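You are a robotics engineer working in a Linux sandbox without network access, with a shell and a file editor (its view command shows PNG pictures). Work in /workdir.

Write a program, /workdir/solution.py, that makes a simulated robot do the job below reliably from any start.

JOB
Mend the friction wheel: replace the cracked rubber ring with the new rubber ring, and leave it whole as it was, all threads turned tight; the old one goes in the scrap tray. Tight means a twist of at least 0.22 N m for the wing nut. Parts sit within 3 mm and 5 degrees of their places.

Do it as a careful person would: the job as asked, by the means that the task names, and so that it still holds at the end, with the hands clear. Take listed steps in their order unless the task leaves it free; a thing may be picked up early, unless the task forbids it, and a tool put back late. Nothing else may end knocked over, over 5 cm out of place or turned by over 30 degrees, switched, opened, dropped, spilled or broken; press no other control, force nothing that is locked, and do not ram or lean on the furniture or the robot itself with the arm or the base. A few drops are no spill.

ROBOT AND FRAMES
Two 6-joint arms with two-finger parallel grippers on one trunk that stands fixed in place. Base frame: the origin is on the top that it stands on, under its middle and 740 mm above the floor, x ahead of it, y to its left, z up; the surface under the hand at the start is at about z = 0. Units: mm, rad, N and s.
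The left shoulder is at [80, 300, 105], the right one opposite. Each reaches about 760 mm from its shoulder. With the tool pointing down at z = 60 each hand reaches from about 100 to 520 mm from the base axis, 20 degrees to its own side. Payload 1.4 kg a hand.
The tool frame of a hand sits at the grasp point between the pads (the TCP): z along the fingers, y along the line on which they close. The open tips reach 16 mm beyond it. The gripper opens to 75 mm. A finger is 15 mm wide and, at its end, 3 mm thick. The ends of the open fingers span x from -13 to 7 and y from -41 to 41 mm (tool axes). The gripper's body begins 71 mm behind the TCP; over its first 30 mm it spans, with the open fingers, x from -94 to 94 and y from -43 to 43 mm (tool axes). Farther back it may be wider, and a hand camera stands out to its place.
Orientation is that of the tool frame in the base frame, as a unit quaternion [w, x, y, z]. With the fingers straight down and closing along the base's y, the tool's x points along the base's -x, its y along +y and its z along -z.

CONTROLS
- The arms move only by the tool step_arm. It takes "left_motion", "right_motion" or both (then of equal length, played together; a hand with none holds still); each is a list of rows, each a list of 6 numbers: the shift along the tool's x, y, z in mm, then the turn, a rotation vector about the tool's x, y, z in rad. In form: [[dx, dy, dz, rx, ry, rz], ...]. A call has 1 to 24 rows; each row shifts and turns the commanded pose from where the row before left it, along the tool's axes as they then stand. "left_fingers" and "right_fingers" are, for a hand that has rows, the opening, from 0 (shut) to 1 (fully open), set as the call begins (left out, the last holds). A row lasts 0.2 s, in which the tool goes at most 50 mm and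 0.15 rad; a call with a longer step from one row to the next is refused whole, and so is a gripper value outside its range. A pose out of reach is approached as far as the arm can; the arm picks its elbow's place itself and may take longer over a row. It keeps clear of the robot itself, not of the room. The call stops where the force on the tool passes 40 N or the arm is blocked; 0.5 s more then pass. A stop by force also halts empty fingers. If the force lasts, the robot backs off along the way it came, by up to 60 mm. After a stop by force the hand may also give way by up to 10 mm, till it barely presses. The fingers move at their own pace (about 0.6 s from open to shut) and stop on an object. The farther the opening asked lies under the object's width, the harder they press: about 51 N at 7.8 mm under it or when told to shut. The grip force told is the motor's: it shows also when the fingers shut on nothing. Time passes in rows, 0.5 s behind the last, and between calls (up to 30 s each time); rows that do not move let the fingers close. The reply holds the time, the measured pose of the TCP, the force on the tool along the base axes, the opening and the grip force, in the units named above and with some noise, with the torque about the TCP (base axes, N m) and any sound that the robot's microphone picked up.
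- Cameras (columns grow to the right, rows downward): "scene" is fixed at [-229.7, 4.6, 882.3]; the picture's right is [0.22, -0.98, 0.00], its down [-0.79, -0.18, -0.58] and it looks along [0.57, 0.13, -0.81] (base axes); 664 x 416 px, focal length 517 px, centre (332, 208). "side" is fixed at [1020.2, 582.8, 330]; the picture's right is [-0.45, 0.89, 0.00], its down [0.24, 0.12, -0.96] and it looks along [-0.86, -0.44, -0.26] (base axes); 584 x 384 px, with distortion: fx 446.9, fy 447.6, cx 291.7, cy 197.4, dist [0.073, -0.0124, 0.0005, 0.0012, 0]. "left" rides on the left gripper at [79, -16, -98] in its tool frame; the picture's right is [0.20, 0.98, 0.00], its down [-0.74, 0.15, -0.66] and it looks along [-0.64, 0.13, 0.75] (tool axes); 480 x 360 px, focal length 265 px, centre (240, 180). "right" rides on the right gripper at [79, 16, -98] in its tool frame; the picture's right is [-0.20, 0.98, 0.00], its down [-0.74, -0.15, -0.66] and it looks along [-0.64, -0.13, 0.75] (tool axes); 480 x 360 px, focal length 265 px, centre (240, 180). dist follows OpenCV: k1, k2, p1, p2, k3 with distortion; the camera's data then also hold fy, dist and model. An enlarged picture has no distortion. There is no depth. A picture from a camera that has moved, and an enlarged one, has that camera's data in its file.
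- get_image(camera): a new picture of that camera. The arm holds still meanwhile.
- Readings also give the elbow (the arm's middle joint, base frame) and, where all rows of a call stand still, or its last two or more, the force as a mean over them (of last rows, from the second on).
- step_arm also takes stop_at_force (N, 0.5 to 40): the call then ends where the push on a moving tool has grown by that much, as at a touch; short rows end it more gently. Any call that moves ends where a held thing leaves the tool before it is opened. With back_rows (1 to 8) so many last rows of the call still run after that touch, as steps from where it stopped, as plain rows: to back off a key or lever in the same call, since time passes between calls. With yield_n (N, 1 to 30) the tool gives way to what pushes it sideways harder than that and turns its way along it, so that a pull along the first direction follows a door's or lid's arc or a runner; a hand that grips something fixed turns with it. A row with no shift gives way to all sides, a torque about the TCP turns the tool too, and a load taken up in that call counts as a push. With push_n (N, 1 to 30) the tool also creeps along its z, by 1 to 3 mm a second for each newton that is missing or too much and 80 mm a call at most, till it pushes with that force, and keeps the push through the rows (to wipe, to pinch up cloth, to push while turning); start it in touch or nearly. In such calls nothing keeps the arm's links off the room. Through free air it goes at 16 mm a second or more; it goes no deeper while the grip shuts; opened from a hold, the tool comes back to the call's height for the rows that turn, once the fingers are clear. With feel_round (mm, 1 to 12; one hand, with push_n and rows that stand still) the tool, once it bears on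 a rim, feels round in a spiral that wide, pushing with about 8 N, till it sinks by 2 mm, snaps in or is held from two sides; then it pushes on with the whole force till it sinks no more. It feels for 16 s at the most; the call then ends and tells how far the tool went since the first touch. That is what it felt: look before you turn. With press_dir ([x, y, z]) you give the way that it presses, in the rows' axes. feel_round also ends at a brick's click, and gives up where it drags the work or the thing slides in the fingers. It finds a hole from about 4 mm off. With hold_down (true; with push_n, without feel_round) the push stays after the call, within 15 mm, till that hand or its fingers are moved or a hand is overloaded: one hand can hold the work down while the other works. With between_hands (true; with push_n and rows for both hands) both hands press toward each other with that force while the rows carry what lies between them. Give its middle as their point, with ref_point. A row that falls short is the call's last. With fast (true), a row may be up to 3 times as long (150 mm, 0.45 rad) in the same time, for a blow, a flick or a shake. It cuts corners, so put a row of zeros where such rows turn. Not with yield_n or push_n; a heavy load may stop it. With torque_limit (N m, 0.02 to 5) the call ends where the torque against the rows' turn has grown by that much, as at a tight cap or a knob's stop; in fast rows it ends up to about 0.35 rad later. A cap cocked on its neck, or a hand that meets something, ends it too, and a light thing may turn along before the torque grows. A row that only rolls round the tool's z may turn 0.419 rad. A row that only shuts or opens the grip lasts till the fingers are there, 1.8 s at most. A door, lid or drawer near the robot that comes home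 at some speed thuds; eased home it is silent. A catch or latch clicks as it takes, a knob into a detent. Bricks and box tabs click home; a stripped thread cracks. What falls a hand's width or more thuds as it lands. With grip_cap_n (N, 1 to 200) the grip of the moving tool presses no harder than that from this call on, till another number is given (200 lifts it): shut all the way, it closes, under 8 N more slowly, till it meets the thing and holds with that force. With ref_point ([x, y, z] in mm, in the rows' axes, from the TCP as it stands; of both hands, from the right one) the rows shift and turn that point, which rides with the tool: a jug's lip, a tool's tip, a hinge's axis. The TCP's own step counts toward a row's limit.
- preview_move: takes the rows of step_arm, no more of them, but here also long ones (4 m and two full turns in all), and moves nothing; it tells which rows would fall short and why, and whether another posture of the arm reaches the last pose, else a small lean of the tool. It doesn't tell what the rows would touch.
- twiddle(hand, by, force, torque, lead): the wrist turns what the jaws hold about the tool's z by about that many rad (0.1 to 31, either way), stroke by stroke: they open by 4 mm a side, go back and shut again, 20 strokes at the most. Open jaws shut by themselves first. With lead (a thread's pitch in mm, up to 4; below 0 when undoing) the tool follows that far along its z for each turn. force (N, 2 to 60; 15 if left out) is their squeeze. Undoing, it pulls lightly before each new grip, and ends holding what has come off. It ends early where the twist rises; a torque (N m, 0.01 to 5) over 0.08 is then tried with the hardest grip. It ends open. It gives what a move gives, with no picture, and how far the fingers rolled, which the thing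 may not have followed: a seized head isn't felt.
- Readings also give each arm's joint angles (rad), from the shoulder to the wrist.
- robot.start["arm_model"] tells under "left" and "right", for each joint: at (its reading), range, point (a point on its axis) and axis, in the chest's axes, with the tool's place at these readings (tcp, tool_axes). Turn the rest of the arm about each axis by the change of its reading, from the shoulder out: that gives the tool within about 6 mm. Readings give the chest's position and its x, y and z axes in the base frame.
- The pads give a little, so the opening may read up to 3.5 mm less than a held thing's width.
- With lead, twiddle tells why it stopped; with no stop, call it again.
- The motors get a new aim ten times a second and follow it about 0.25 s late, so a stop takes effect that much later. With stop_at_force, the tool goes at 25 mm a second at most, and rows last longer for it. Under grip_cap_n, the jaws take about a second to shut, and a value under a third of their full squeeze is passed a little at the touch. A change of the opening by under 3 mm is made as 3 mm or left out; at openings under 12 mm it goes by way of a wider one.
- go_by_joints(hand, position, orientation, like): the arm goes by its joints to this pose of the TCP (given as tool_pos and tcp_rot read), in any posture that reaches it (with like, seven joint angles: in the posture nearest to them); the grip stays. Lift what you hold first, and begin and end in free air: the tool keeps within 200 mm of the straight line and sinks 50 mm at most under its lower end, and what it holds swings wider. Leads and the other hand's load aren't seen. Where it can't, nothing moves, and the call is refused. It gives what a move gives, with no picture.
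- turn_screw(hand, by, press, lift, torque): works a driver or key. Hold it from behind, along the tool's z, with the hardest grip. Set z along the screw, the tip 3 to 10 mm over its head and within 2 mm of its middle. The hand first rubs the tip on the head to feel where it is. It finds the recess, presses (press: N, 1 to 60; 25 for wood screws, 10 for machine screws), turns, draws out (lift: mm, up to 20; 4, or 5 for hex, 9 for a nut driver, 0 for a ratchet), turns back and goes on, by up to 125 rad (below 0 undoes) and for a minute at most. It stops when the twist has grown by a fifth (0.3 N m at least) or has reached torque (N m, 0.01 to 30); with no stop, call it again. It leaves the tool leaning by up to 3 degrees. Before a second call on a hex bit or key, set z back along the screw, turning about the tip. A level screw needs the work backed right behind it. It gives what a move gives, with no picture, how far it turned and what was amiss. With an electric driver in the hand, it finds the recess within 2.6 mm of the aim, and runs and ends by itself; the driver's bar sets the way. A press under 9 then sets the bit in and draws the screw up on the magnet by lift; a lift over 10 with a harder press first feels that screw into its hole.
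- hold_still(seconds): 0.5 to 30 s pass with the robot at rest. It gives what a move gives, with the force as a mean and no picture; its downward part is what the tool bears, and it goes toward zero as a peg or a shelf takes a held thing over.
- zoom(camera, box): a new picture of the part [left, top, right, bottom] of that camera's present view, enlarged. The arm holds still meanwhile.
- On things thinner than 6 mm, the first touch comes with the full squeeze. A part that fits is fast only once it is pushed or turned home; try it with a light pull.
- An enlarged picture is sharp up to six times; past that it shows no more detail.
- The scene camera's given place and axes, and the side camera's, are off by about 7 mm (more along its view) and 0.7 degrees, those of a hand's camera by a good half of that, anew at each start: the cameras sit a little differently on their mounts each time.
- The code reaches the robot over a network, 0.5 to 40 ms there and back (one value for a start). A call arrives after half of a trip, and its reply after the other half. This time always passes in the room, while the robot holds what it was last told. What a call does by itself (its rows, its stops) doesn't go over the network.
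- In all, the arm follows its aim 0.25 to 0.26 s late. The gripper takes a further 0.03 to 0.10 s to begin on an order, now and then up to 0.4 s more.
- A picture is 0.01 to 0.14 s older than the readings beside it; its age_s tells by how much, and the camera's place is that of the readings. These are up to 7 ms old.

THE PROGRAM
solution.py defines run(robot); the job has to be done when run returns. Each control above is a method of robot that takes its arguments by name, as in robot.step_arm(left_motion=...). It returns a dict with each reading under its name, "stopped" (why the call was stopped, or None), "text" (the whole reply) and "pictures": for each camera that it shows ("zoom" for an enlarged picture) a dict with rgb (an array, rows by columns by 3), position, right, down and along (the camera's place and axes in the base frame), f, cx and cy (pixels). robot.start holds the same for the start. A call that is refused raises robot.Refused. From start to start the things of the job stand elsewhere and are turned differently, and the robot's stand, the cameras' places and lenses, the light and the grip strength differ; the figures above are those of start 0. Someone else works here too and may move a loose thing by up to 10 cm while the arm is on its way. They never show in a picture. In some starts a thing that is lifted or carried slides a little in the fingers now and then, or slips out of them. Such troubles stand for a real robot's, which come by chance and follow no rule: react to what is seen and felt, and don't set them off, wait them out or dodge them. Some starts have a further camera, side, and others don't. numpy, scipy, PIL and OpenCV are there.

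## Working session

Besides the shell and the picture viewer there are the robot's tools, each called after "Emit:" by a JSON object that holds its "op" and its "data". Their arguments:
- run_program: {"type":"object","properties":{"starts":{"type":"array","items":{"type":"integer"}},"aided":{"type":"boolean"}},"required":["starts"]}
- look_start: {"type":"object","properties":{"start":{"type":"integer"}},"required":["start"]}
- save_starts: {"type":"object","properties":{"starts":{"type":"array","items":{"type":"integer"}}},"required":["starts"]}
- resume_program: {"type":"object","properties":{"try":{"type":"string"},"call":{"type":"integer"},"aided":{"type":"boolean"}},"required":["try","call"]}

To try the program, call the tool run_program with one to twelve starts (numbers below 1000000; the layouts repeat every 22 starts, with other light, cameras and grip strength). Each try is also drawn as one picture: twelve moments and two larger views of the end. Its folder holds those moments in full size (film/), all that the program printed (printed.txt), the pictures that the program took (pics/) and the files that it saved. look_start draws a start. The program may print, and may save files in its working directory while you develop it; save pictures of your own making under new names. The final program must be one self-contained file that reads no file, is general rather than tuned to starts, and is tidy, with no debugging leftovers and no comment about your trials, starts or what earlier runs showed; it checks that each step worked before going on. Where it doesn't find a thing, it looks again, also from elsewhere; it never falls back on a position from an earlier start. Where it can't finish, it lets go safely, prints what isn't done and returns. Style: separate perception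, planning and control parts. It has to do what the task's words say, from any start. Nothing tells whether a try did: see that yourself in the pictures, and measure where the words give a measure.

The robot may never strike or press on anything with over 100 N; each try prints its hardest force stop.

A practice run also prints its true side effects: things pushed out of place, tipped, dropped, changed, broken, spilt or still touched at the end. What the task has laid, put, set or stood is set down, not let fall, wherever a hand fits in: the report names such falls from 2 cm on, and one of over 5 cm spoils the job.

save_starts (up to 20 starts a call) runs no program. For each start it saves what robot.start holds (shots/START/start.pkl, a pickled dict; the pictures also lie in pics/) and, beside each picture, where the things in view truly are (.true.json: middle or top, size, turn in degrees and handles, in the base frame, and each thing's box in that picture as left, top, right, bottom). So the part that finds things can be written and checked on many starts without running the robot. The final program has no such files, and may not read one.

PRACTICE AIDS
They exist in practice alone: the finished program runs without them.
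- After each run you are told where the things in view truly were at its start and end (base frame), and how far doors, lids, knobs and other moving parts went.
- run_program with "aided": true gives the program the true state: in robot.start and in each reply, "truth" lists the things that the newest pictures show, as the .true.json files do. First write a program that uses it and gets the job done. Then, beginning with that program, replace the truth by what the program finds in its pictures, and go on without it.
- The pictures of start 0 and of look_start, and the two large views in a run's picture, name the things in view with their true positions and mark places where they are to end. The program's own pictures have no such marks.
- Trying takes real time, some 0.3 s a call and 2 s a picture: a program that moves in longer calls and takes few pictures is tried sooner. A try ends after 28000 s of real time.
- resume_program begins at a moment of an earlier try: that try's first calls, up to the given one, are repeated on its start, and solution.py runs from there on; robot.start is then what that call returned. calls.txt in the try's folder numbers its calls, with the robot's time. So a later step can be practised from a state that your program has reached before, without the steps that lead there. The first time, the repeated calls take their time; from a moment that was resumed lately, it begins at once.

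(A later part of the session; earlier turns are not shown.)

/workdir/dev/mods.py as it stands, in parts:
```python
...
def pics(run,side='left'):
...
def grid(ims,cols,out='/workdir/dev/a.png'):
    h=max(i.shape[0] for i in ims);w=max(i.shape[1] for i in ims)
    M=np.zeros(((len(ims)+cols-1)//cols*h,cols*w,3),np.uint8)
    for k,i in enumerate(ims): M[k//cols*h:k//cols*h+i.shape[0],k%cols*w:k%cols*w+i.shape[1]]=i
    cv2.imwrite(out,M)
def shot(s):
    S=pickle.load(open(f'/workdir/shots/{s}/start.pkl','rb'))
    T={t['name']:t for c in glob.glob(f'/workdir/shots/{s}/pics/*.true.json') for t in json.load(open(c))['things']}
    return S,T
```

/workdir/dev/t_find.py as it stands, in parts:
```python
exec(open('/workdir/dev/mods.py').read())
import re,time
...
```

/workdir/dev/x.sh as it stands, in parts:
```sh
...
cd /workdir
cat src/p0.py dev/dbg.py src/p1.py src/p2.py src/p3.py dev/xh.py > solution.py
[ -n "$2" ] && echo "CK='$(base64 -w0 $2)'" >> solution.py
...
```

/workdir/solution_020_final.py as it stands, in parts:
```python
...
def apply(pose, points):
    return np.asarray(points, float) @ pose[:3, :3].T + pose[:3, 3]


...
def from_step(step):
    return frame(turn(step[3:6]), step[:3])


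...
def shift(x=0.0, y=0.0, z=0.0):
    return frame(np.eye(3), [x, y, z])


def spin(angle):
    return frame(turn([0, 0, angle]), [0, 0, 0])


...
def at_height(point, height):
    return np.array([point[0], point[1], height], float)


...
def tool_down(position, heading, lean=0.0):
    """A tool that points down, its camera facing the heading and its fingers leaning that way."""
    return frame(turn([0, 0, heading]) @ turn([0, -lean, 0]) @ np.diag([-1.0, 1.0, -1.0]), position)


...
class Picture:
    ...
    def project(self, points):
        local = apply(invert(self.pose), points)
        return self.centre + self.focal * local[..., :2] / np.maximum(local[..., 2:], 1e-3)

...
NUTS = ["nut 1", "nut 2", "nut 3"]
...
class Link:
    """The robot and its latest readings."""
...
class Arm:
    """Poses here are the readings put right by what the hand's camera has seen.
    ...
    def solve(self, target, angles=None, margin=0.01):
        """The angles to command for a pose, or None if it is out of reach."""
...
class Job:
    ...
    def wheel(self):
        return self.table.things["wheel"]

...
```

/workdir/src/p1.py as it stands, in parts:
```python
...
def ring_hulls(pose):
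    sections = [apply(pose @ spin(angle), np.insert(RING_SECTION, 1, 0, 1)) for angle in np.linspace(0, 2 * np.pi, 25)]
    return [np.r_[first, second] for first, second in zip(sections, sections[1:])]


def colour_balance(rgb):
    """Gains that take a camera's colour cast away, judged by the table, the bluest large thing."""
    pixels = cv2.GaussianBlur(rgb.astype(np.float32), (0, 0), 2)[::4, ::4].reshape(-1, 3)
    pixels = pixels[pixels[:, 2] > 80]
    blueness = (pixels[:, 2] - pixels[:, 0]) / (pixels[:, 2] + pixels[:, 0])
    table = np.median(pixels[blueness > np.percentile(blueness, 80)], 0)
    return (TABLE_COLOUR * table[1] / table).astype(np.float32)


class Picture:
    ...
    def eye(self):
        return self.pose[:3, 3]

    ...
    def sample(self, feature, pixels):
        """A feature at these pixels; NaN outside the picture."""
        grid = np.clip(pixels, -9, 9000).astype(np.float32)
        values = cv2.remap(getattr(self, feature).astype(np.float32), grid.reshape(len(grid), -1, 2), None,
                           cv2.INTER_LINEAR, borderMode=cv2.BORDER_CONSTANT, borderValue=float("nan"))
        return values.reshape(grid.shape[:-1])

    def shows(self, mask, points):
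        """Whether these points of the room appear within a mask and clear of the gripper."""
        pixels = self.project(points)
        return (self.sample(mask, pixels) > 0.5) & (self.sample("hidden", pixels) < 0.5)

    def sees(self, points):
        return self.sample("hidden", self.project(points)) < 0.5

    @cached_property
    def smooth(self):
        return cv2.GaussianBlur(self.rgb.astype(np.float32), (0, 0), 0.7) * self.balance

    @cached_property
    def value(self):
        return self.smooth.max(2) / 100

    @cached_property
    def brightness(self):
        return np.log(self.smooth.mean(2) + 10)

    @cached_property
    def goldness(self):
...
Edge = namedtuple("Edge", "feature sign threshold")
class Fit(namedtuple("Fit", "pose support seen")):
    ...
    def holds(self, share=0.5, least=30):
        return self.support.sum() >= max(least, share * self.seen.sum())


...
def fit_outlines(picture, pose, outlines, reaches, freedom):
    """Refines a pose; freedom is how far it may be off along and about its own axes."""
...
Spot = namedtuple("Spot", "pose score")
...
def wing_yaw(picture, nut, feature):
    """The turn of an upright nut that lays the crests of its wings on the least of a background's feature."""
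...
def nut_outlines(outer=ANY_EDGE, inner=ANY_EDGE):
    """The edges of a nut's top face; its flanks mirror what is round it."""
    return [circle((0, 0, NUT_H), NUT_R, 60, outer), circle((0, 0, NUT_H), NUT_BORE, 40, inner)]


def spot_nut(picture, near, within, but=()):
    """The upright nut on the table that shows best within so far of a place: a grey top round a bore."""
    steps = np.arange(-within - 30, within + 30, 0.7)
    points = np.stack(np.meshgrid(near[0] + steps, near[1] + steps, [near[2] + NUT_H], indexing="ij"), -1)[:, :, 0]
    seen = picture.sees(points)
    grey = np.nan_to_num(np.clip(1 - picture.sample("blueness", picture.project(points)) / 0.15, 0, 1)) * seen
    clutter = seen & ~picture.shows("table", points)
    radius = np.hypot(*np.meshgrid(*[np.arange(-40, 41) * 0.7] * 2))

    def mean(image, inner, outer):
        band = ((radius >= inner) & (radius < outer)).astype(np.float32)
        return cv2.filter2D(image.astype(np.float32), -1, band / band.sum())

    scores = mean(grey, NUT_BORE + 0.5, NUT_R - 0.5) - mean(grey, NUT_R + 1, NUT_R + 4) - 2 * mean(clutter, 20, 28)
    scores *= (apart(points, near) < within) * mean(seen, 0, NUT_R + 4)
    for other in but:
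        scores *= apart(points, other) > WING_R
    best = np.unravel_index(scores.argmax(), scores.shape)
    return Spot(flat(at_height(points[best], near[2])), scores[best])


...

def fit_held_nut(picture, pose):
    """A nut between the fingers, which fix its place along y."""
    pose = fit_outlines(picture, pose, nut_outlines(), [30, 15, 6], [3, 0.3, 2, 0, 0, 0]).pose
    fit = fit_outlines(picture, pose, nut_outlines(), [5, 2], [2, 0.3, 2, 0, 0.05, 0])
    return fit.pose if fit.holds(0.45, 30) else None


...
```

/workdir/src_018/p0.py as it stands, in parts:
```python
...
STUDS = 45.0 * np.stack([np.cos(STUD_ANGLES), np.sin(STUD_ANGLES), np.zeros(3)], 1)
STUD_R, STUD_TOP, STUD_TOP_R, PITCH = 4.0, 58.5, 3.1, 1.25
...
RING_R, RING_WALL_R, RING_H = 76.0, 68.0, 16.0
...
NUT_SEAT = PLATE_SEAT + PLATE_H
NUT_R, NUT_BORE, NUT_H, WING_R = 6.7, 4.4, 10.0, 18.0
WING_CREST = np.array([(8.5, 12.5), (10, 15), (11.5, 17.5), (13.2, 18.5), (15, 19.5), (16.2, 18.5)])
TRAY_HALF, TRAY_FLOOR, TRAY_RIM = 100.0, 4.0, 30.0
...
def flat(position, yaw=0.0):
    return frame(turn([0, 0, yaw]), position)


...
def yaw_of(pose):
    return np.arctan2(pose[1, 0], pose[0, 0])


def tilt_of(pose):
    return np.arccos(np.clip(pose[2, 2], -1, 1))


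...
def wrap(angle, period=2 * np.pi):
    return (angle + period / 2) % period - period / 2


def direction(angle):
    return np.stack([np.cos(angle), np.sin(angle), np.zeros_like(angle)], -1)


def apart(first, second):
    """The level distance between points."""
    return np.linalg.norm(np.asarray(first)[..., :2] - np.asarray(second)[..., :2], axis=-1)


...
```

```bash
cd /workdir; cat dev/b.py dev/dbg.py dev/tail.py dev/mods.py dev/xd.py
```

```text
#!/usr/bin/env python3
# b.py [ck=path] [stop=prefix] [patch=file] | final
import sys,zlib,base64,py_compile
a=dict(x.split('=',1) if '=' in x else (x,'') for x in sys.argv[1:])
R=lambda f:open('/workdir/'+f).read()
parts=[R(f'src/p{k}.py') for k in range(5)]
if 'final' in a:
    import re
    s='\n'.join(parts)
    s=''.join(l for l in s.splitlines(True) if not l.rstrip().endswith('# dev'))
    s=re.sub(r'\n{4,}','\n\n\n',s)
else:
    s=parts[0]+R('dev/dbg.py')+''.join(parts[1:])+R('dev/tail.py')
    if 'ck' in a: s+='DEBUG.CK=%r\n'%base64.b64encode(zlib.compress(open(a['ck'],'rb').read())).decode()
    if 'stop' in a: s+='DEBUG.stop=%r\n'%a['stop']
    if 'patch' in a: s+=R(a['patch'])
open('/workdir/solution.py','w').write(s);py_compile.compile('/workdir/solution.py',doraise=True)
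import pickle as _pk, time as _tm, traceback as _tb
np.set_printoptions(precision=1,suppress=True,linewidth=200)
class DEBUG:
    log=[];notes=[];fit=None;out=None;link=None;plan=None;CK=None;stop=None;only=None
    NAMES={'plate':'clamp plate','wheel':'clamp plate','old ring':'cracked rubber ring','new ring':'new rubber ring','tray':'scrap tray'}
    @staticmethod
    def p(*a):
        if DEBUG.out is None: DEBUG.out=open('out.txt','w')
        t=DEBUG.link.readings['t'] if DEBUG.link else 0
        print(f'[{len(DEBUG.log)-1} {t:.0f}s]',*a,file=DEBUG.out,flush=True)
    @staticmethod
    def things(name):
        for _,_,r in DEBUG.log[::-1]:
            if r.get('truth'): return [([int(v) for v in t['centre']],t['yaw'],t['tilt']) for t in r['truth'] if t['name']==name]
        return []
    @staticmethod
    def truth(name): return DEBUG.things(DEBUG.NAMES[name])
    @staticmethod
    def nut(arm):
        n=DEBUG.things('wing nut')
        return min(n,key=lambda t:np.linalg.norm(np.array(t[0])-arm.position)) if n else None
    @staticmethod
    def desc(T): return None if T is None else f'{T[:3,3]} yaw %.0f tilt %.1f'%tuple(np.degrees([yaw_of(T),tilt_of(T)]))
    @staticmethod
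    def state(arm,tag,ref=np.zeros(3),name='nut',quiet=False):
        DEBUG.p(('  ~' if quiet else '')+tag,'STOP' if arm.link.readings['stopped'] else '','o',arm.opening,'F',arm.force,'T',arm.twist,'p',arm.position-ref,'h %.0f'%np.degrees(wrap(heading_of(arm.pose)-arm.azimuth(arm.position))),DEBUG.nut(arm) if name.startswith('nut') else DEBUG.truth(name))
    @staticmethod
    def extra():
        return [l for l in DEBUG.link.readings['text'].split('\n') if not (l.split(':')[0].startswith(('left_','right_','chest')) or l.startswith(('t:','head pan')) or 'joints allow' in l)]
    @staticmethod
    def save():
        _pk.dump(DEBUG.log,open('log.pkl','wb'));_pk.dump(DEBUG.notes,open('notes.pkl','wb'))
    @staticmethod
    def dump(job):
        arm=lambda a:{k:v for k,v in a.__dict__.items() if k not in('link','kinematics')}|{'kin':dict(a.kinematics.__dict__)}
        return dict(arm=arm(job.arm),helper=arm(job.helper),table=dict(job.table.__dict__),rest={k:v for k,v in job.__dict__.items() if k not in('arm','helper','table','link','first_scene','threaded')},threaded={k:(w.stud,w.height) for k,w in job.threaded.items()})
    @staticmethod
    def begin(job,steps):
        DEBUG.link=job.link
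        if DEBUG.CK: steps=[s for s in job.steps()][-DEBUG.CK['left']:]
        return steps
    @staticmethod
    def step(job,steps):
        DEBUG.p('=====',steps[0][0],'(ck %d)'%len(steps))
        _pk.dump(DEBUG.dump(job)|{'left':len(steps)},open('ck_%d.pkl'%len(steps),'wb'))
        if DEBUG.stop and steps[0][0].startswith(DEBUG.stop): raise SystemExit

_run=run
def run(robot):
    t=_tm.time();DEBUG.log.append(('start',{},robot.start))
    if DEBUG.CK:
        import base64,zlib
        ck=DEBUG.CK=_pk.loads(zlib.decompress(base64.b64decode(DEBUG.CK)))
        def init(job,robot):
            job.link=Link(robot);job.link.call('hold_still',seconds=0.5);job.__dict__.update(ck['rest'])
            job.table=Table.__new__(Table);job.table.__dict__.update(ck['table'])
            for k in('arm','helper'):
                a=Arm.__new__(Arm);kin=Kinematics.__new__(Kinematics);kin.__dict__.update(ck[k].pop('kin'));a.__dict__.update(ck[k]);a.kinematics=kin;a.link=job.link;setattr(job,k,a)
            job.first_scene=job.scene();job.threaded={k:Wrench(job.arm,k,*v) for k,v in ck.get('threaded',{}).items()}
        Job.__init__=init
    try: _run(robot)
    except SystemExit: pass
    except Exception: DEBUG.p('CRASH',_tb.format_exc())
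    finally: DEBUG.p('real',_tm.time()-t);DEBUG.save()
import pickle,sys,json,glob,os
import numpy as np
exec(open("/workdir/dev/dbg.py").read())
for f in sorted(glob.glob('/workdir/src/p*.py')): exec(compile(open(f).read(),f,'exec'))
np.set_printoptions(precision=2,suppress=True,linewidth=200)
def pics(run,side='left'):
    L=pickle.load(open(f'/workdir/runs/{run}/log.pkl','rb'));N=pickle.load(open(f'/workdir/runs/{run}/notes.pkl','rb'))
    out=[]
    for n in N:
        i,pose,tool,op=n[:4]
        bal=n[4] if len(n)>4 else colour_balance(pickle.load(open('/workdir/shots/14/start.pkl','rb'))['pictures']['left']['rgb'])
        raw=list(L[i][2]['pictures'].values())[0]
        p=Picture(raw,bal,pose,gripper_hulls(tool,op));p.tool=tool;p.index=i;p.truth=L[i][2].get('truth');out.append(p)
    return out
def ck(run,name): return pickle.load(open(f'/workdir/runs/{run}/ck_{name}.pkl','rb'))[1]
def draw(p,items,scale=2):
    im=cv2.resize(p.rgb[...,::-1],None,fx=scale,fy=scale,interpolation=cv2.INTER_CUBIC)
    for pts,col in items:
        pts=np.asarray(pts,float);uv=(p.project(pts) if pts.shape[-1]==3 else pts)
        for u in np.clip((uv.reshape(-1,2)+.5)*scale-.5,-99,9999): cv2.circle(im,(int(u[0]*8),int(u[1]*8)),8,col,-1,cv2.LINE_AA,3)
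    return im
def drawfit(scale=2):
    p,pose,os_=DEBUG.fit
    return draw(p,[(apply(pose,o.points),(0,0,255)) for o in os_],scale)
def grid(ims,cols,out='/workdir/dev/a.png'):
    h=max(i.shape[0] for i in ims);w=max(i.shape[1] for i in ims)
    M=np.zeros(((len(ims)+cols-1)//cols*h,cols*w,3),np.uint8)
    for k,i in enumerate(ims): M[k//cols*h:k//cols*h+i.shape[0],k%cols*w:k%cols*w+i.shape[1]]=i
    cv2.imwrite(out,M)
def shot(s):
    S=pickle.load(open(f'/workdir/shots/{s}/start.pkl','rb'))
    T={t['name']:t for c in glob.glob(f'/workdir/shots/{s}/pics/*.true.json') for t in json.load(open(c))['things']}
    return S,T
def _run(robot):
    job=Job(robot);DEBUG.link=job.link
    job.get_ready();arm=job.arm;c=job.wheel[:3,3]
    rng=np.random.default_rng(int(abs(arm.offsets.sum())*1e6))
    job.locate(arm,'new ring')
    job.table.place('tray',flat([900,0,0]))
    for v in lookouts(arm.kinematics)[1:3]:
        arm.travel(v,FULL_OPENING,roughly=True);job.look(arm)
    shots=[];done=[]
    for k,name in enumerate(NUTS):
        stud=job.sight_stud(k);w=Wrench(arm,name,stud,NUT_SEAT);w.undo();arm.rise()
        if k<2: p=job.table.parking_place(name,c,[arm.kinematics.shoulder],370)
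        else: p=c+rng.uniform(20,62)*direction(rng.uniform(0,6.28))
        lean=[0.6,0,0][k];roll=rng.uniform(-1.3,1.3)
        t=tool_down(at_height(p,100),arm.azimuth(p)+roll)@from_step([0,0,0,lean,0,0]) if k else tool_down(at_height(p,80),arm.azimuth(p)+roll)@from_step([0,0,0,-lean*np.sign(roll),0,0])
        arm.travel(t);arm.holds=None;arm.follow([arm.aim]*4,22)
        arm.travel(viewpoint(arm.kinematics,p),FULL_OPENING,roughly=True);arm.look();wide=len(DEBUG.log)-1
        T=[t for t in DEBUG.log[-1][2]['truth'] if t['name']=='wing nut']
        W=np.array([t for t in DEBUG.log[-1][2]['truth'] if t['name']=='clamp plate'] [0]['centre']) if any(t['name']=='clamp plate' for t in DEBUG.log[-1][2]['truth']) else W
        T=[t for t in T if not(t['tilt']<3 and abs(t['centre'][2]-59)<1.5 and abs(apart(t['centre'],W)-45)<2) and all(apart(t['centre'],d)>3 for d in done)]
        if not T: DEBUG.p('lost');continue
        t=T[0];done.append(t['centre']);q=np.array(t['centre'])-W+c;q[2]=NUT_SEAT if t['centre'][2]>40 else 0
        DEBUG.p('DROP',k,p,q,t['centre'],t['yaw'],t['tilt'])
        job.table.place(name,flat(q))
        ids=[]
        for r in (0,1.2,-1.2):
            g=grip_from_above(flat(q+np.r_[rng.normal(0,5,2),0]),arm.azimuth(q)+r,55 if apart(q,c)>150 or q[2]>40 else 100)
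            arm.travel(g,FULL_OPENING if r else NUT_OPENING);arm.look(at_height(g[:3,3],q[2]+8),35);ids.append(len(DEBUG.log)-1)
        shots.append(dict(k=k,p=p,q=q,truth=t,wide=wide,ids=ids,wheel=job.wheel,things=dict(job.table.things)))
        _pk.dump(shots,open('drops.pkl','wb'))
```

```bash
cd /workdir; grep -h DROP runs/021*/out.txt; cp solution_020_final.py solution.py
```

```text
[65 151s] DROP 0 [295. 160.   0.] [275.1 192.    0. ] [275.0, 191.0, 6.0] -142.0 119
[111 272s] DROP 1 [300. 315.   0.] [302.1 314.    0. ] [302.0, 313.0, 10.0] 163.0 0
[156 393s] DROP 2 [424.9 225.5   0. ] [427.1 235.   48.5] [427.0, 234.0, 59.0] 75.0 0
[67 160s] DROP 0 [290. 210.   0.] [279.7 184.5   0. ] [280.0, 191.0, 10.0] -51.0 0
[114 287s] DROP 1 [355. 215.   0.] [357.7 214.5   0. ] [358.0, 221.0, 10.0] -77.0 0
[160 411s] DROP 2 [370.2  89.    0. ] [368.7  90.5  48.5] [369.0, 97.0, 59.0] -47.0 0
[71 157s] DROP 0 [280. 130.   0.] [278.  115.6   0. ] [276.0, 109.0, 10.0] 32.0 0
[119 284s] DROP 1 [310. 260.   0.] [311.  257.6   0. ] [309.0, 251.0, 10.0] -34.0 0
[66 156s] DROP 0 [340. 245.   0.] [322.4 230.2   0. ] [326.0, 241.0, 7.0] -26.0 99
[115 287s] DROP 1 [270.  25.   0.] [270.4  26.2   0. ] [274.0, 37.0, 10.0] -138.0 0
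[163 418s] DROP 2 [361.3 161.7   0. ] [373.4 178.2  48.5] [377.0, 189.0, 54.0] -46.0 130
[65 151s] DROP 0 [220. -30.   0.] [231.6  -2.7   0. ] [230.0, -6.0, 6.0] 138.0 119
[116 284s] DROP 1 [175. -50.   0.] [169.6 -49.7   0. ] [168.0, -53.0, 10.0] 43.0 0
[166 413s] DROP 2 [332.  258.4   0. ] [333.6 259.3  48.5] [332.0, 256.0, 59.0] 154.0 0
[69 176s] DROP 0 [270.   0.   0.] [228.    2.7   0. ] [227.0, 1.0, 7.0] -136.0 99
[116 313s] DROP 1 [265. 260.   0.] [265.  258.7   0. ] [264.0, 257.0, 10.0] -56.0 0
[166 451s] DROP 2 [282.5 115.5   0. ] [278.  111.7  48.5] [277.0, 110.0, 61.0] 16.0 41
[66 161s] DROP 0 [310. 325.   0.] [279.5 293.9   0. ] [279.0, 294.0, 6.0] 138.0 119
[112 284s] DROP 1 [335. 345.   0.] [334.5 342.9   0. ] [334.0, 343.0, 10.0] 125.0 0
[158 410s] DROP 2 [437.9 224.6   0. ] [421.5 228.9  48.5] [421.0, 229.0, 55.0] 83.0 119
[66 154s] DROP 0 [330.  60.   0.] [294.8  53.6   0. ] [293.0, 49.0, 7.0] 47.0 99
[118 294s] DROP 1 [295. 240.   0.] [295.8 239.6   0. ] [294.0, 235.0, 10.0] -85.0 0
[164 422s] DROP 2 [414.1 203.2   0. ] [415.8 203.6  48.5] [414.0, 199.0, 59.0] -143.0 0
[69 152s] DROP 0 [425. 330.   0.] [432.1 337.    0. ] [431.0, 336.0, 10.0] -115.0 0
[115 274s] DROP 1 [345. 105.   0.] [343.1 107.    0. ] [342.0, 106.0, 10.0] 174.0 0
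[162 412s] DROP 2 [474.8 208.4   0. ] [476.1 207.   48.5] [475.0, 206.0, 59.0] 115.0 0
[66 153s] DROP 0 [290. 300.   0.] [249.3 280.1   0. ] [249.0, 279.0, 7.0] 136.0 99
[116 282s] DROP 1 [295. 160.   0.] [296.3 158.1   0. ] [296.0, 157.0, 10.0] 91.0 0
[162 404s] DROP 2 [379.7 240.6   0. ] [379.3 241.1  48.5] [379.0, 240.0, 59.0] 125.0 0
[66 158s] DROP 0 [310. 215.   0.] [292.9 207.5   0. ] [293.0, 214.0, 10.0] -42.0 0
[115 287s] DROP 1 [360. 240.   0.] [362.9 239.5   0. ] [363.0, 246.0, 10.0] -98.0 0
[166 418s] DROP 2 [365.6  94.8   0. ] [363.9  92.5  48.5] [364.0, 99.0, 59.0] 2.0 0
[70 156s] DROP 0 [310. 260.   0.] [260.9 305.4   0. ] [259.0, 299.0, 10.0] -134.0 0
[122 292s] DROP 1 [280. 210.   0.] [282.9 208.4   0. ] [281.0, 202.0, 10.0] -61.0 0
[168 423s] DROP 2 [385.9 178.    0. ] [382.9 191.4  48.5] [381.0, 185.0, 55.0] -139.0 119
```

```bash
cd /workdir; cat > dev/t_d0.py <<'E'
exec(open('/workdir/dev/mods.py').read())
ims=[]
for run in sorted(glob.glob('runs/021*')):
    r=os.path.basename(run);D=pickle.load(open(run+'/drops.pkl','rb'));P={p.index:p for p in pics(r)}
    for d in D:
        if d['truth']['tilt']>5:
            row=[]
            p=P[d['wide']];u=p.project(d['q']+[0,0,8]).astype(int)
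            x0,y0=np.clip(u[0]-40,0,400),np.clip(u[1]-30,0,300)
            ims.append(cv2.resize(p.rgb[y0:y0+60,x0:x0+80,::-1],(320,240),interpolation=cv2.INTER_CUBIC))
            for i in d['ids']: ims.append(cv2.resize(P[i].rgb[...,::-1],(320,240),interpolation=cv2.INTER_AREA))
            cv2.putText(ims[-4],f"{r[4:]} {d['truth']['tilt']}",(5,15),0,.5,(0,0,255),1)
print(len(ims),P[i].rgb.shape)
grid(ims[:24],4);grid(ims[24:],4,'/workdir/dev/b.png')
E
python dev/t_d0.py
```

```text
44 (360, 480, 3)
```

View /workdir/dev/a.png

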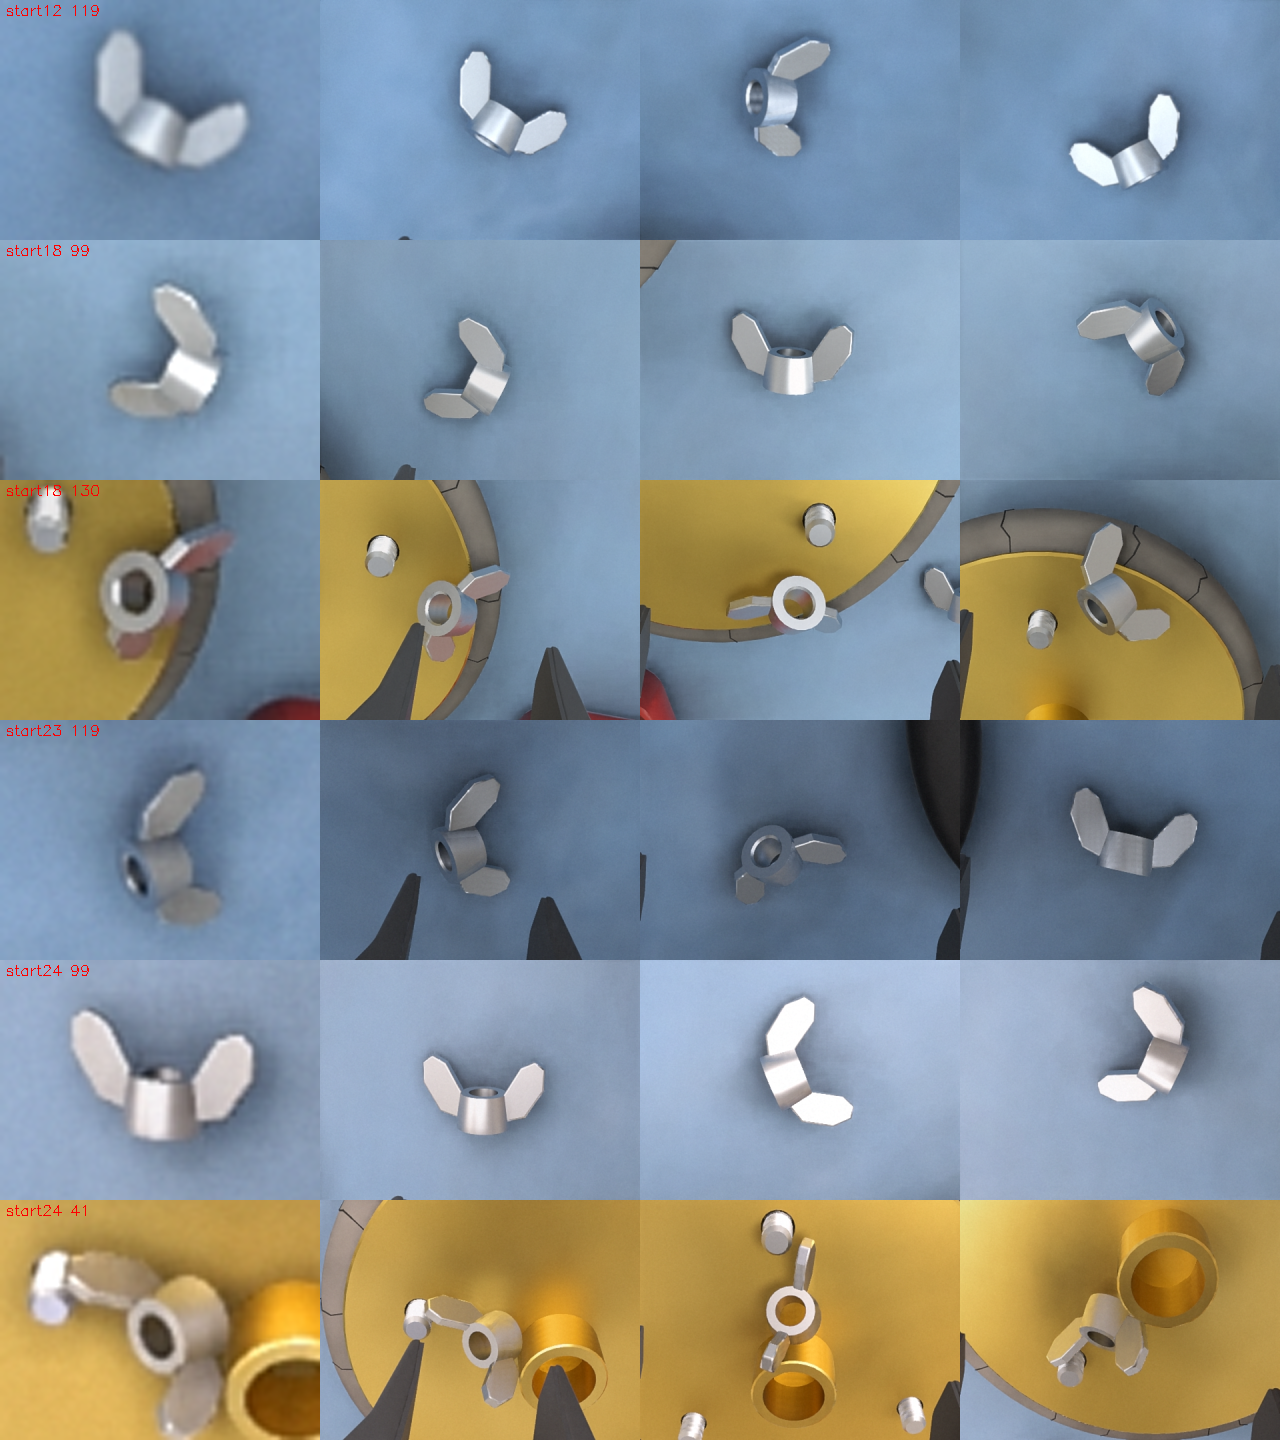

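```bash
cd /workdir; cat > dev/t_r.py <<'E'
exec(open('/workdir/dev/mods.py').read())
S,T=shot(0)
class R: start=S
arm=Arm(Link(R),'left');print(arm.kinematics.limits)
for lean in (-0.8,-0.6,0.7):
    print('lean',lean)
    for d in (205,250,300,370,450):
        s=''
        for roll in range(-180,181,15):
            p=arm.kinematics.shoulder+[d,0,12]
            s+='#' if arm.solve(tool_down(p,np.radians(roll)*.999,lean),margin=0.03) is not None else '.'
        print(d,s)
E
python dev/t_r.py
```

```text
[[-2.58  3.02]
 [-1.54  2.06]
 [ 0.3   3.05]
 [-1.54  1.54]
 [ 0.03  3.11]
 [-2.06  2.06]]
lean -0.8
205 ...#########.#########...
250 ...#######.....#######...
300 ...#####.........#####...
370 ....####.........####....
450 ....###...........###....
lean -0.6
205 ...###################...
250 ...###################...
300 ...#######.....#######...
370 ....####.........####....
450 ....###...........###....
lean 0.7
205 ......#############......
250 ......#############......
300 ......#############......
370 ......#############......
450 ......#############......
```

```bash
cd /workdir; cat > dev/t_d1.py <<'E'
exec(open('/workdir/dev/mods.py').read())
ims=[]
for r,k,j in (('021_start24',0,0),('021_start24',0,1),('021_start18',0,1),('021_start12',0,0)):
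    D=pickle.load(open(f'runs/{r}/drops.pkl','rb'));P={p.index:p for p in pics(r)};d=D[k];p=P[d['ids'][j]];t=d['truth']
    print(t)
    R=spin(np.radians(t['yaw']))@from_step([0,0,0,np.radians(t['tilt']),0,0])
    best=None
    for sg in (1,-1):
        R=spin(np.radians(t['yaw']))@from_step([0,0,0,sg*np.radians(t['tilt']),0,0])
        T=shift(*at_height(d['q'],t['centre'][2]))@R@shift(z=-10)
        s=np.arange(-25,25,0.125);X,Z=np.meshgrid(s,(s+10)[::-1]);pts=apply(T,np.stack([X,0*X+1.5*sg,Z],-1))
        uv=p.project(pts).astype(np.float32);im=cv2.remap(p.rgb[...,::-1].copy(),uv,None,cv2.INTER_CUBIC)
        for g in range(0,400,40): im[g,::4]=(0,0,255);im[::4,g]=(0,0,255)
        ims.append(im)
grid(ims,4)
E
python dev/t_d1.py
```

```text
{'name': 'wing nut', 'centre': [227.0, 1.0, 7.0], 'size': [36.0, 17.0, 20.0], 'yaw': -136.0, 'tilt': 99, 'foot_top_z': [-7.0, 20.0]}
{'name': 'wing nut', 'centre': [227.0, 1.0, 7.0], 'size': [36.0, 17.0, 20.0], 'yaw': -136.0, 'tilt': 99, 'foot_top_z': [-7.0, 20.0]}
{'name': 'wing nut', 'centre': [326.0, 241.0, 7.0], 'size': [36.0, 17.0, 20.0], 'yaw': -26.0, 'tilt': 99, 'foot_top_z': [-7.0, 20.0]}
{'name': 'wing nut', 'centre': [275.0, 191.0, 6.0], 'size': [36.0, 17.0, 20.0], 'yaw': -142.0, 'tilt': 119, 'foot_top_z': [-6.0, 18.0]}
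```

View /workdir/dev/a.png

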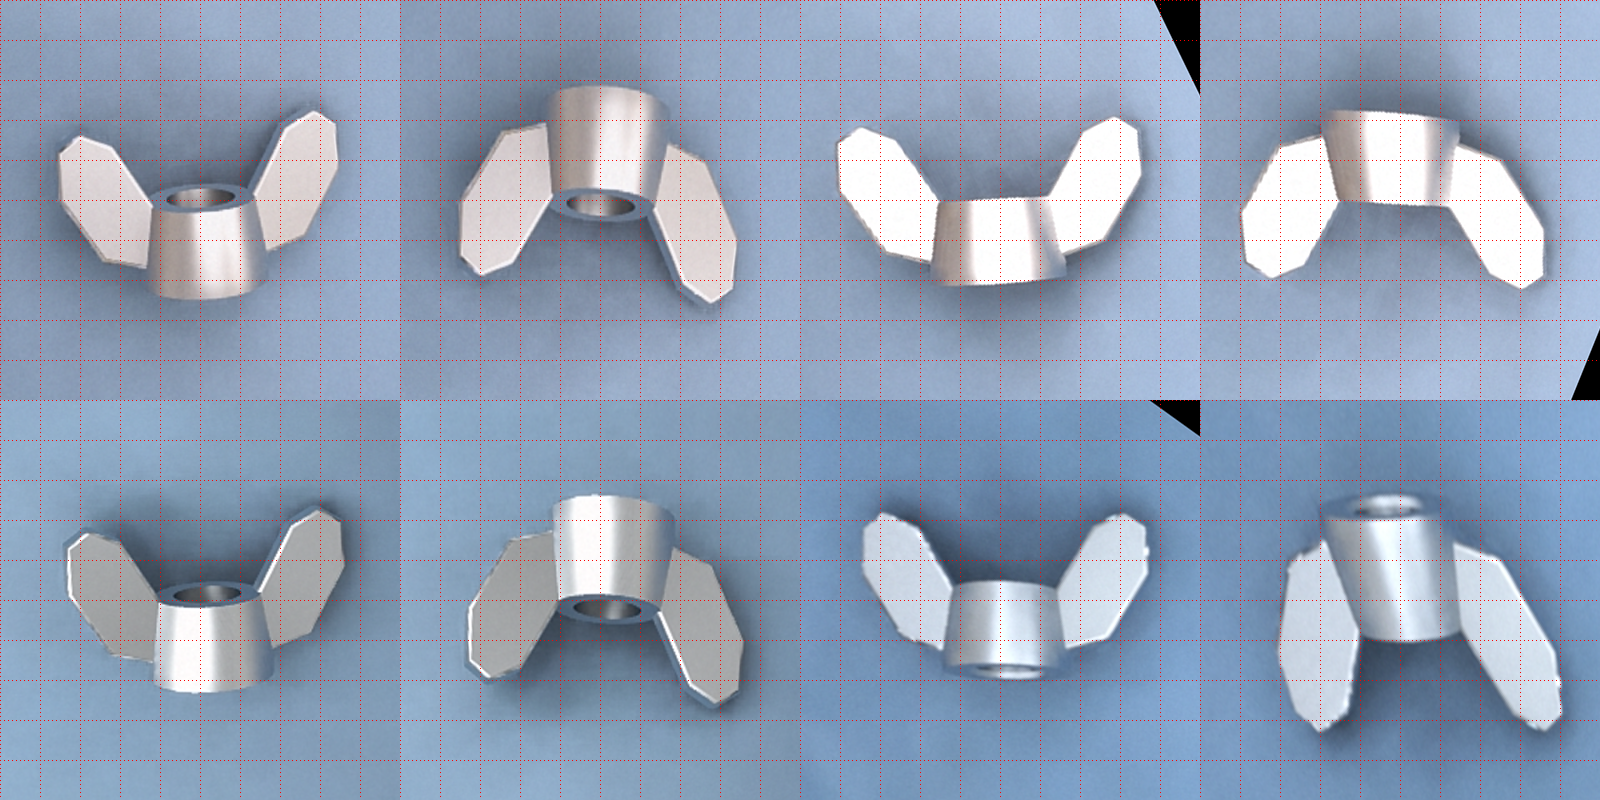

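```bash
cd /workdir; cp -r src src_020; python - <<'E'
import re
def sub(f,a,b):
    s=open(f).read();assert s.count(a)==1,(f,a,s.count(a));open(f,'w').write(s.replace(a,b))
sub('src/p0.py','''NUT_R, NUT_BORE, NUT_H, WING_R = 6.7, 4.4, 10.0, 18.0
''','''NUT_R, NUT_FOOT_R, NUT_BORE, NUT_H, WING_R = 6.7, 7.7, 4.4, 10.0, 18.0
WING = np.array([(6.5, 10.2), (11.2, 18), (14.8, 20), (17.7, 18.4), (WING_R, 13), (13.2, 4.9), (7, 3)])
''')
sub('src/p1.py','''    @cached_property
    def redness(self):''','''    @cached_property
    def greyness(self):
        return np.clip(1 - np.maximum(self.blueness / 0.15, -self.blueness / 0.36), 0, 1)

    @cached_property
    def redness(self):''')
sub('src/p1.py','''def colour_balance(rgb):''','''def round_hull(centre, *levels):
    """The hull of circles round an upright axis, each given by radius and height."""
    return np.concatenate([radius * direction(np.arange(16) * np.pi / 8) + at_height(centre, height) for radius, height in levels])


def nut_hulls(pose):
    wings = [[(side * radius, y, height) for radius, height in WING for y in (-1.5, 1.5)] for side in (-1, 1)]
    return [apply(pose, hull) for hull in wings + [round_hull((0, 0), (NUT_FOOT_R, 0), (NUT_R, NUT_H))]]


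def colour_balance(rgb):''')
s=open('src/p1.py').read()
a=s.index('def spot_nut(');b=s.index('def fit_held_nut(')
new='''def patch(middle, extent, cell):
    steps = np.arange(-extent, extent + cell / 2, cell)
    return np.stack(np.meshgrid(steps, steps, [0.0], indexing="ij"), -1)[:, :, 0] + middle


def grey_at(picture, points):
    return np.nan_to_num(picture.sample("greyness", picture.project(points))) * picture.sees(points)


def band_mean(image, inner, outer, cell):
    """For each cell of an image, the mean between two distances round it."""
    radius = apart(patch(np.zeros(3), cell * np.ceil(outer / cell), cell), [0, 0])
    band = ((radius >= inner) & (radius < outer)).astype(np.float32)
    return cv2.filter2D(image.astype(np.float32), -1, band / band.sum())


def spot_nut(picture, near, within):
    """The upright nut that shows best within so far of a place: a grey top round a bore."""
    points = patch(near + [0, 0, NUT_H], within + 12, 0.7)
    grey = grey_at(picture, points)
    scores = band_mean(grey, NUT_BORE + 0.5, NUT_R - 0.5, 0.7) - band_mean(grey, NUT_R + 1, NUT_R + 4, 0.7)
    scores *= (apart(points, near) < within) * band_mean(picture.sees(points), 0, NUT_R + 4, 0.7)
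    best = np.unravel_index(scores.argmax(), scores.shape)
    return Spot(flat(at_height(points[best], near[2])), scores[best])


def find_nut(picture, near, within):
    """A nut standing on the table, with x along its wings."""
    spot = spot_nut(picture, near, within)
    if spot.score < 0.3:
        return None
    outlines = nut_outlines(Edge("blueness", 1, 0.04), Edge("blueness", -1, 0.04))
    fit = fit_outlines(picture, spot.pose, outlines, [5, 3, 2], [2, 2, 1, 0, 0, 0])
    return fit.pose @ spin(wing_yaw(picture, fit.pose, "blueness")) if fit.holds(0.35, 25) else None


def spot_stray_nut(picture, near, wheel):
    """The grey patch of a nut's size that shows best round a place, on the table or on the wheel's plate."""
    points = patch(at_height(near, 8), 250, 2.0)
    grey = grey_at(picture, points) * ~picture.shows("black", points)
    scores = band_mean(grey, 0, 16, 2.0) - 1.5 * band_mean(grey, 26, 36, 2.0)
    best = np.unravel_index(scores.argmax(), scores.shape)
    raised = points[best] + (picture.eye - points[best]) * NUT_SEAT / (picture.eye[2] - 8)
    on_wheel = apart(raised, wheel[:3, 3]) < RING_R
    return Spot(flat((raised if on_wheel else points[best]) - [0, 0, 8]), scores[best])


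def nut_rests():
    """The poses in which a nut comes to rest: upright, on its flank, and on the tips of its wings."""
    tilted = [from_step([0, 0, 0, tilt, 0, 0]) @ shift(z=-NUT_H) for tilt in np.radians([0, 99, 119])]
    return [shift(z=-np.concatenate(nut_hulls(pose))[:, 2].min()) @ pose for pose in tilted]


def nut_shadow(pose, eye, cell):
    """The cells of the ground that a nut hides from an eye."""
    size = int(45 / cell)
    shadow = np.zeros((2 * size + 1, 2 * size + 1), np.float32)
    for hull in nut_hulls(pose):
        ground = hull + (hull - eye) * hull[:, 2:] / (eye[2] - hull[:, 2:])
        cv2.fillConvexPoly(shadow, cv2.convexHull((ground[:, 1::-1] / cell + size).round().astype(np.int32)), 1)
    return shadow


def match_nut(picture, ground, cell=0.6):
    """The resting nut near a point of the ground whose shape best covers what is grey."""
    points = patch(ground, 60, cell)
    evidence = (grey_at(picture, points) - 0.3 * picture.sees(points)).astype(np.float32)
    best = Spot(None, -np.inf)
    for pose in [spin(yaw) @ rest for rest in nut_rests() for yaw in np.radians(np.arange(0, 360, 5))]:
        scores = cv2.filter2D(evidence, -1, nut_shadow(pose, picture.eye - ground, cell)) * (apart(points, ground) < 14)
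        at = np.unravel_index(scores.argmax(), scores.shape)
        if scores[at] * cell ** 2 > best.score:
            best = Spot(shift(*points[at]) @ pose, scores[at] * cell ** 2)
    return best


'''
open('src/p1.py','w').write(s[:a]+new+s[b:])
E
cat > dev/t_d2.py <<'E'
exec(open('/workdir/dev/mods.py').read())
import time
ims=[]
for run in sorted(glob.glob('runs/021*')):
    r=os.path.basename(run);D=pickle.load(open(run+'/drops.pkl','rb'));P={p.index:p for p in pics(r)}
    for d in D:
        th=d['things'];w=d['wheel'];k=d['k'];t=d['truth']
        H=ring_hulls(th['old ring'])+ring_hulls(th['new ring'])+[apply(w,round_hull(s,(STUD_R+1,NUT_SEAT),(STUD_R+1,STUD_TOP+1))) for s in STUDS]
        for j in range(3):
            if j<k and NUTS[j] in th: H.append(round_hull(th[NUTS[j]][:3,3],(10,0),(21,8),(21,21)))
            if j>k: H.append(apply(w,round_hull(STUDS[j],(9,NUT_SEAT),(20,NUT_SEAT+12),(20,NUT_SEAT+21))))
        p=P[d['wide']];p.hulls+=H
        s=spot_stray_nut(p,d['p'],w);g=s.pose[:3,3]
        print(r,k,'T',t['tilt'],t['yaw'],'spot %.2f'%s.score,g-d['q'])
        for i in [d['wide']]+d['ids']:
            p=P[i];p.hulls+=H;t0=time.time();m=match_nut(p,g)
            print('      %4.0f tilt %3.0f dyaw %4.0f'%(m.score,np.degrees(tilt_of(m.pose)),np.degrees(wrap(yaw_of(m.pose)-np.radians(t['yaw']),np.pi))),(apply(m.pose,[0,0,10])-at_height(d['q'],t['centre'][2])).round(1),'%.1fs'%(time.time()-t0))
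E
python dev/t_d2.py
```

```text
< truncated: earlier output is in /tmp/bash_jobs.1000/c62ce49b6030/stdout >
   0 tilt   0 dyaw  -44 [232.  -32.7   3. ] 4.4s
021_start24 1 T 0 -56.0 spot 0.12 [ 1.98 -0.73  0.  ]
        -0 tilt   0 dyaw   56 [-58.  -60.7   0. ] 4.5s
         5 tilt   0 dyaw    6 [ 0.8  0.5 -0. ] 4.4s
        32 tilt   0 dyaw   -4 [-0.4  1.1  0. ] 4.4s
        14 tilt   0 dyaw   -4 [ 0.2 -0.1  0. ] 4.3s
021_start24 2 T 41 16.0 spot 0.46 [7.2  0.29 0.  ]
       199 tilt  99 dyaw  -16 [ 6.  -3.9 -5.9] 4.4s
       141 tilt  99 dyaw   -6 [ 6.  -4.5 -5.9] 4.4s
        74 tilt   0 dyaw   -1 [ 1.8  1.5 -2.5] 4.4s
        76 tilt   0 dyaw   84 [ 4.2 -5.1 -2.5] 4.4s
021_start27 0 T 119 138.0 spot 0.45 [-3.55 -0.86  0.  ]
       245 tilt 119 dyaw   -3 [-2.3  0.9  0.2] 4.3s
       254 tilt 119 dyaw    2 [-1.1  0.9  0.2] 4.4s
       264 tilt 119 dyaw   -3 [-0.5  0.9  0.2] 4.3s
       170 tilt 119 dyaw    2 [-1.1  1.5  0.2] 4.3s
021_start27 1 T 0 125.0 spot 0.38 [ 250.45 -207.86    0.  ]
       207 tilt  99 dyaw   55 [ 242.7 -215.7   -3.4] 4.3s
         0 tilt   0 dyaw   55 [ 190.5 -267.9    0. ] 4.3s
         0 tilt   0 dyaw   55 [ 190.5 -267.9    0. ] 4.6s
         0 tilt   0 dyaw   55 [ 190.5 -267.9    0. ] 4.4s
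021_start27 2 T 119 83.0 spot 0.61 [ 1.84 -0.07  0.  ]
       295 tilt  99 dyaw   -8 [ 0.6 -0.1  0.1] 4.3s
       276 tilt 119 dyaw   -3 [ 0.6  0.5 -0.3] 4.3s
       222 tilt 119 dyaw   -3 [ 0.   0.5 -0.3] 4.3s
       249 tilt 119 dyaw    2 [ 0.6 -1.9 -0.3] 4.4s
021_start29 0 T 99 47.0 spot 0.56 [-0.79  2.4   0.  ]
       316 tilt  99 dyaw   -2 [ 0.4 -0.  -0.4] 4.4s
       330 tilt  99 dyaw   -7 [ 2.2 -1.2 -0.4] 4.4s
       302 tilt  99 dyaw   -2 [ 2.2  1.2 -0.4] 4.3s
       282 tilt  99 dyaw   -2 [ 0.4 -1.8 -0.4] 4.7s
021_start29 1 T 0 -85.0 spot 0.45 [139.21 222.4    0.  ]
       394 tilt   0 dyaw  -10 [141.  227.8   0. ] 4.6s
         0 tilt   0 dyaw   85 [ 79.2 162.4   0. ] 4.4s
         0 tilt   0 dyaw   85 [ 79.2 162.4   0. ] 4.3s
         0 tilt   0 dyaw   85 [ 79.2 162.4   0. ] 4.7s
021_start29 2 T 0 -143.0 spot 0.79 [ 104.33 -250.41  -48.5 ]
       588 tilt   0 dyaw    8 [ 109.7 -260.6  -49. ] 4.3s
         0 tilt   0 dyaw  -37 [  44.3 -310.4  -49. ] 4.5s
         0 tilt   0 dyaw  -37 [  44.3 -310.4  -49. ] 4.4s
         0 tilt   0 dyaw  -37 [  44.3 -310.4  -49. ] 4.4s
021_start31 0 T 0 -115.0 spot 0.61 [ 172.86 -211.03    0.  ]
       607 tilt 119 dyaw  -10 [ 182.5 -218.2   -3.8] 4.5s
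         0 tilt   0 dyaw  -65 [ 112.9 -271.     0. ] 4.5s
         0 tilt   0 dyaw  -65 [ 112.9 -271.     0. ] 4.5s
         0 tilt   0 dyaw  -65 [ 112.9 -271.     0. ] 4.5s
021_start31 1 T 0 174.0 spot 0.85 [ 251.86 -252.03    0.  ]
       628 tilt   0 dyaw   26 [ 252.5 -252.6    0. ] 4.4s
         0 tilt   0 dyaw    6 [ 191.9 -312.     0. ] 5.1s
         0 tilt   0 dyaw    6 [ 191.9 -312.     0. ] 4.3s
         0 tilt   0 dyaw    6 [ 191.9 -312.     0. ] 4.4s
021_start31 2 T 0 115.0 spot 0.38 [  54.69 -156.67  -48.5 ]
       489 tilt   0 dyaw  -60 [  59.5 -169.3  -49. ] 4.4s
         0 tilt   0 dyaw   65 [  -5.3 -216.7  -49. ] 4.4s
         0 tilt   0 dyaw   65 [  -5.3 -216.7  -49. ] 4.3s
         0 tilt   0 dyaw   65 [  -5.3 -216.7  -49. ] 5.9s
021_start34 0 T 99 136.0 spot 0.75 [ 260.73 -230.1     0.  ]
       725 tilt 119 dyaw  -86 [ 264.9 -240.3   -0.8] 6.5s
         0 tilt   0 dyaw   44 [ 200.7 -290.1    3. ] 6.6s
         0 tilt   0 dyaw   44 [ 200.7 -290.1    3. ] 4.9s
         0 tilt   0 dyaw   44 [ 200.7 -290.1    3. ] 4.7s
021_start34 1 T 0 91.0 spot 0.62 [202.73 225.9    0.  ]
       375 tilt  99 dyaw   -6 [199.1 230.1  -3.4] 4.8s
         0 tilt   0 dyaw   89 [142.7 165.9   0. ] 4.4s
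         0 tilt   0 dyaw   89 [142.7 165.9   0. ] 4.4s
         0 tilt   0 dyaw   89 [142.7 165.9   0. ] 4.3s
021_start34 2 T 0 125.0 spot 0.60 [130.45 179.47 -48.5 ]
       456 tilt   0 dyaw  -30 [131.  176.5 -49. ] 4.3s
         0 tilt   0 dyaw   55 [ 70.4 119.5 -49. ] 4.3s
         0 tilt   0 dyaw   55 [ 70.4 119.5 -49. ] 4.3s
         0 tilt   0 dyaw   55 [ 70.4 119.5 -49. ] 4.6s
021_start36 0 T 0 -42.0 spot 0.19 [-0.93 -0.48  0.  ]
Still running in the background as job /tmp/bash_jobs.1000/c62ce49b6030 (pid 5945).
```

```bash
cd /workdir; kill -- -$(cat /tmp/bash_jobs.1000/c62ce49b6030/pid); cat > dev/t_d3.py <<'E'
exec(open('/workdir/dev/mods.py').read())
ims=[]
for r,k in (('24',1),('27',1),('29',2),('31',1),('34',0),('36',0)):
    r='021_start'+r;D=pickle.load(open(f'runs/{r}/drops.pkl','rb'));P={p.index:p for p in pics(r)};d=D[k];p=P[d['wide']]
    ims+=[p.rgb[...,::-1].copy(),np.repeat((p.greyness*255*(1-p.hidden)).astype(np.uint8)[...,None],3,2)]
grid(ims,4)
E
python dev/t_d3.py
```

```text
(no output)
```

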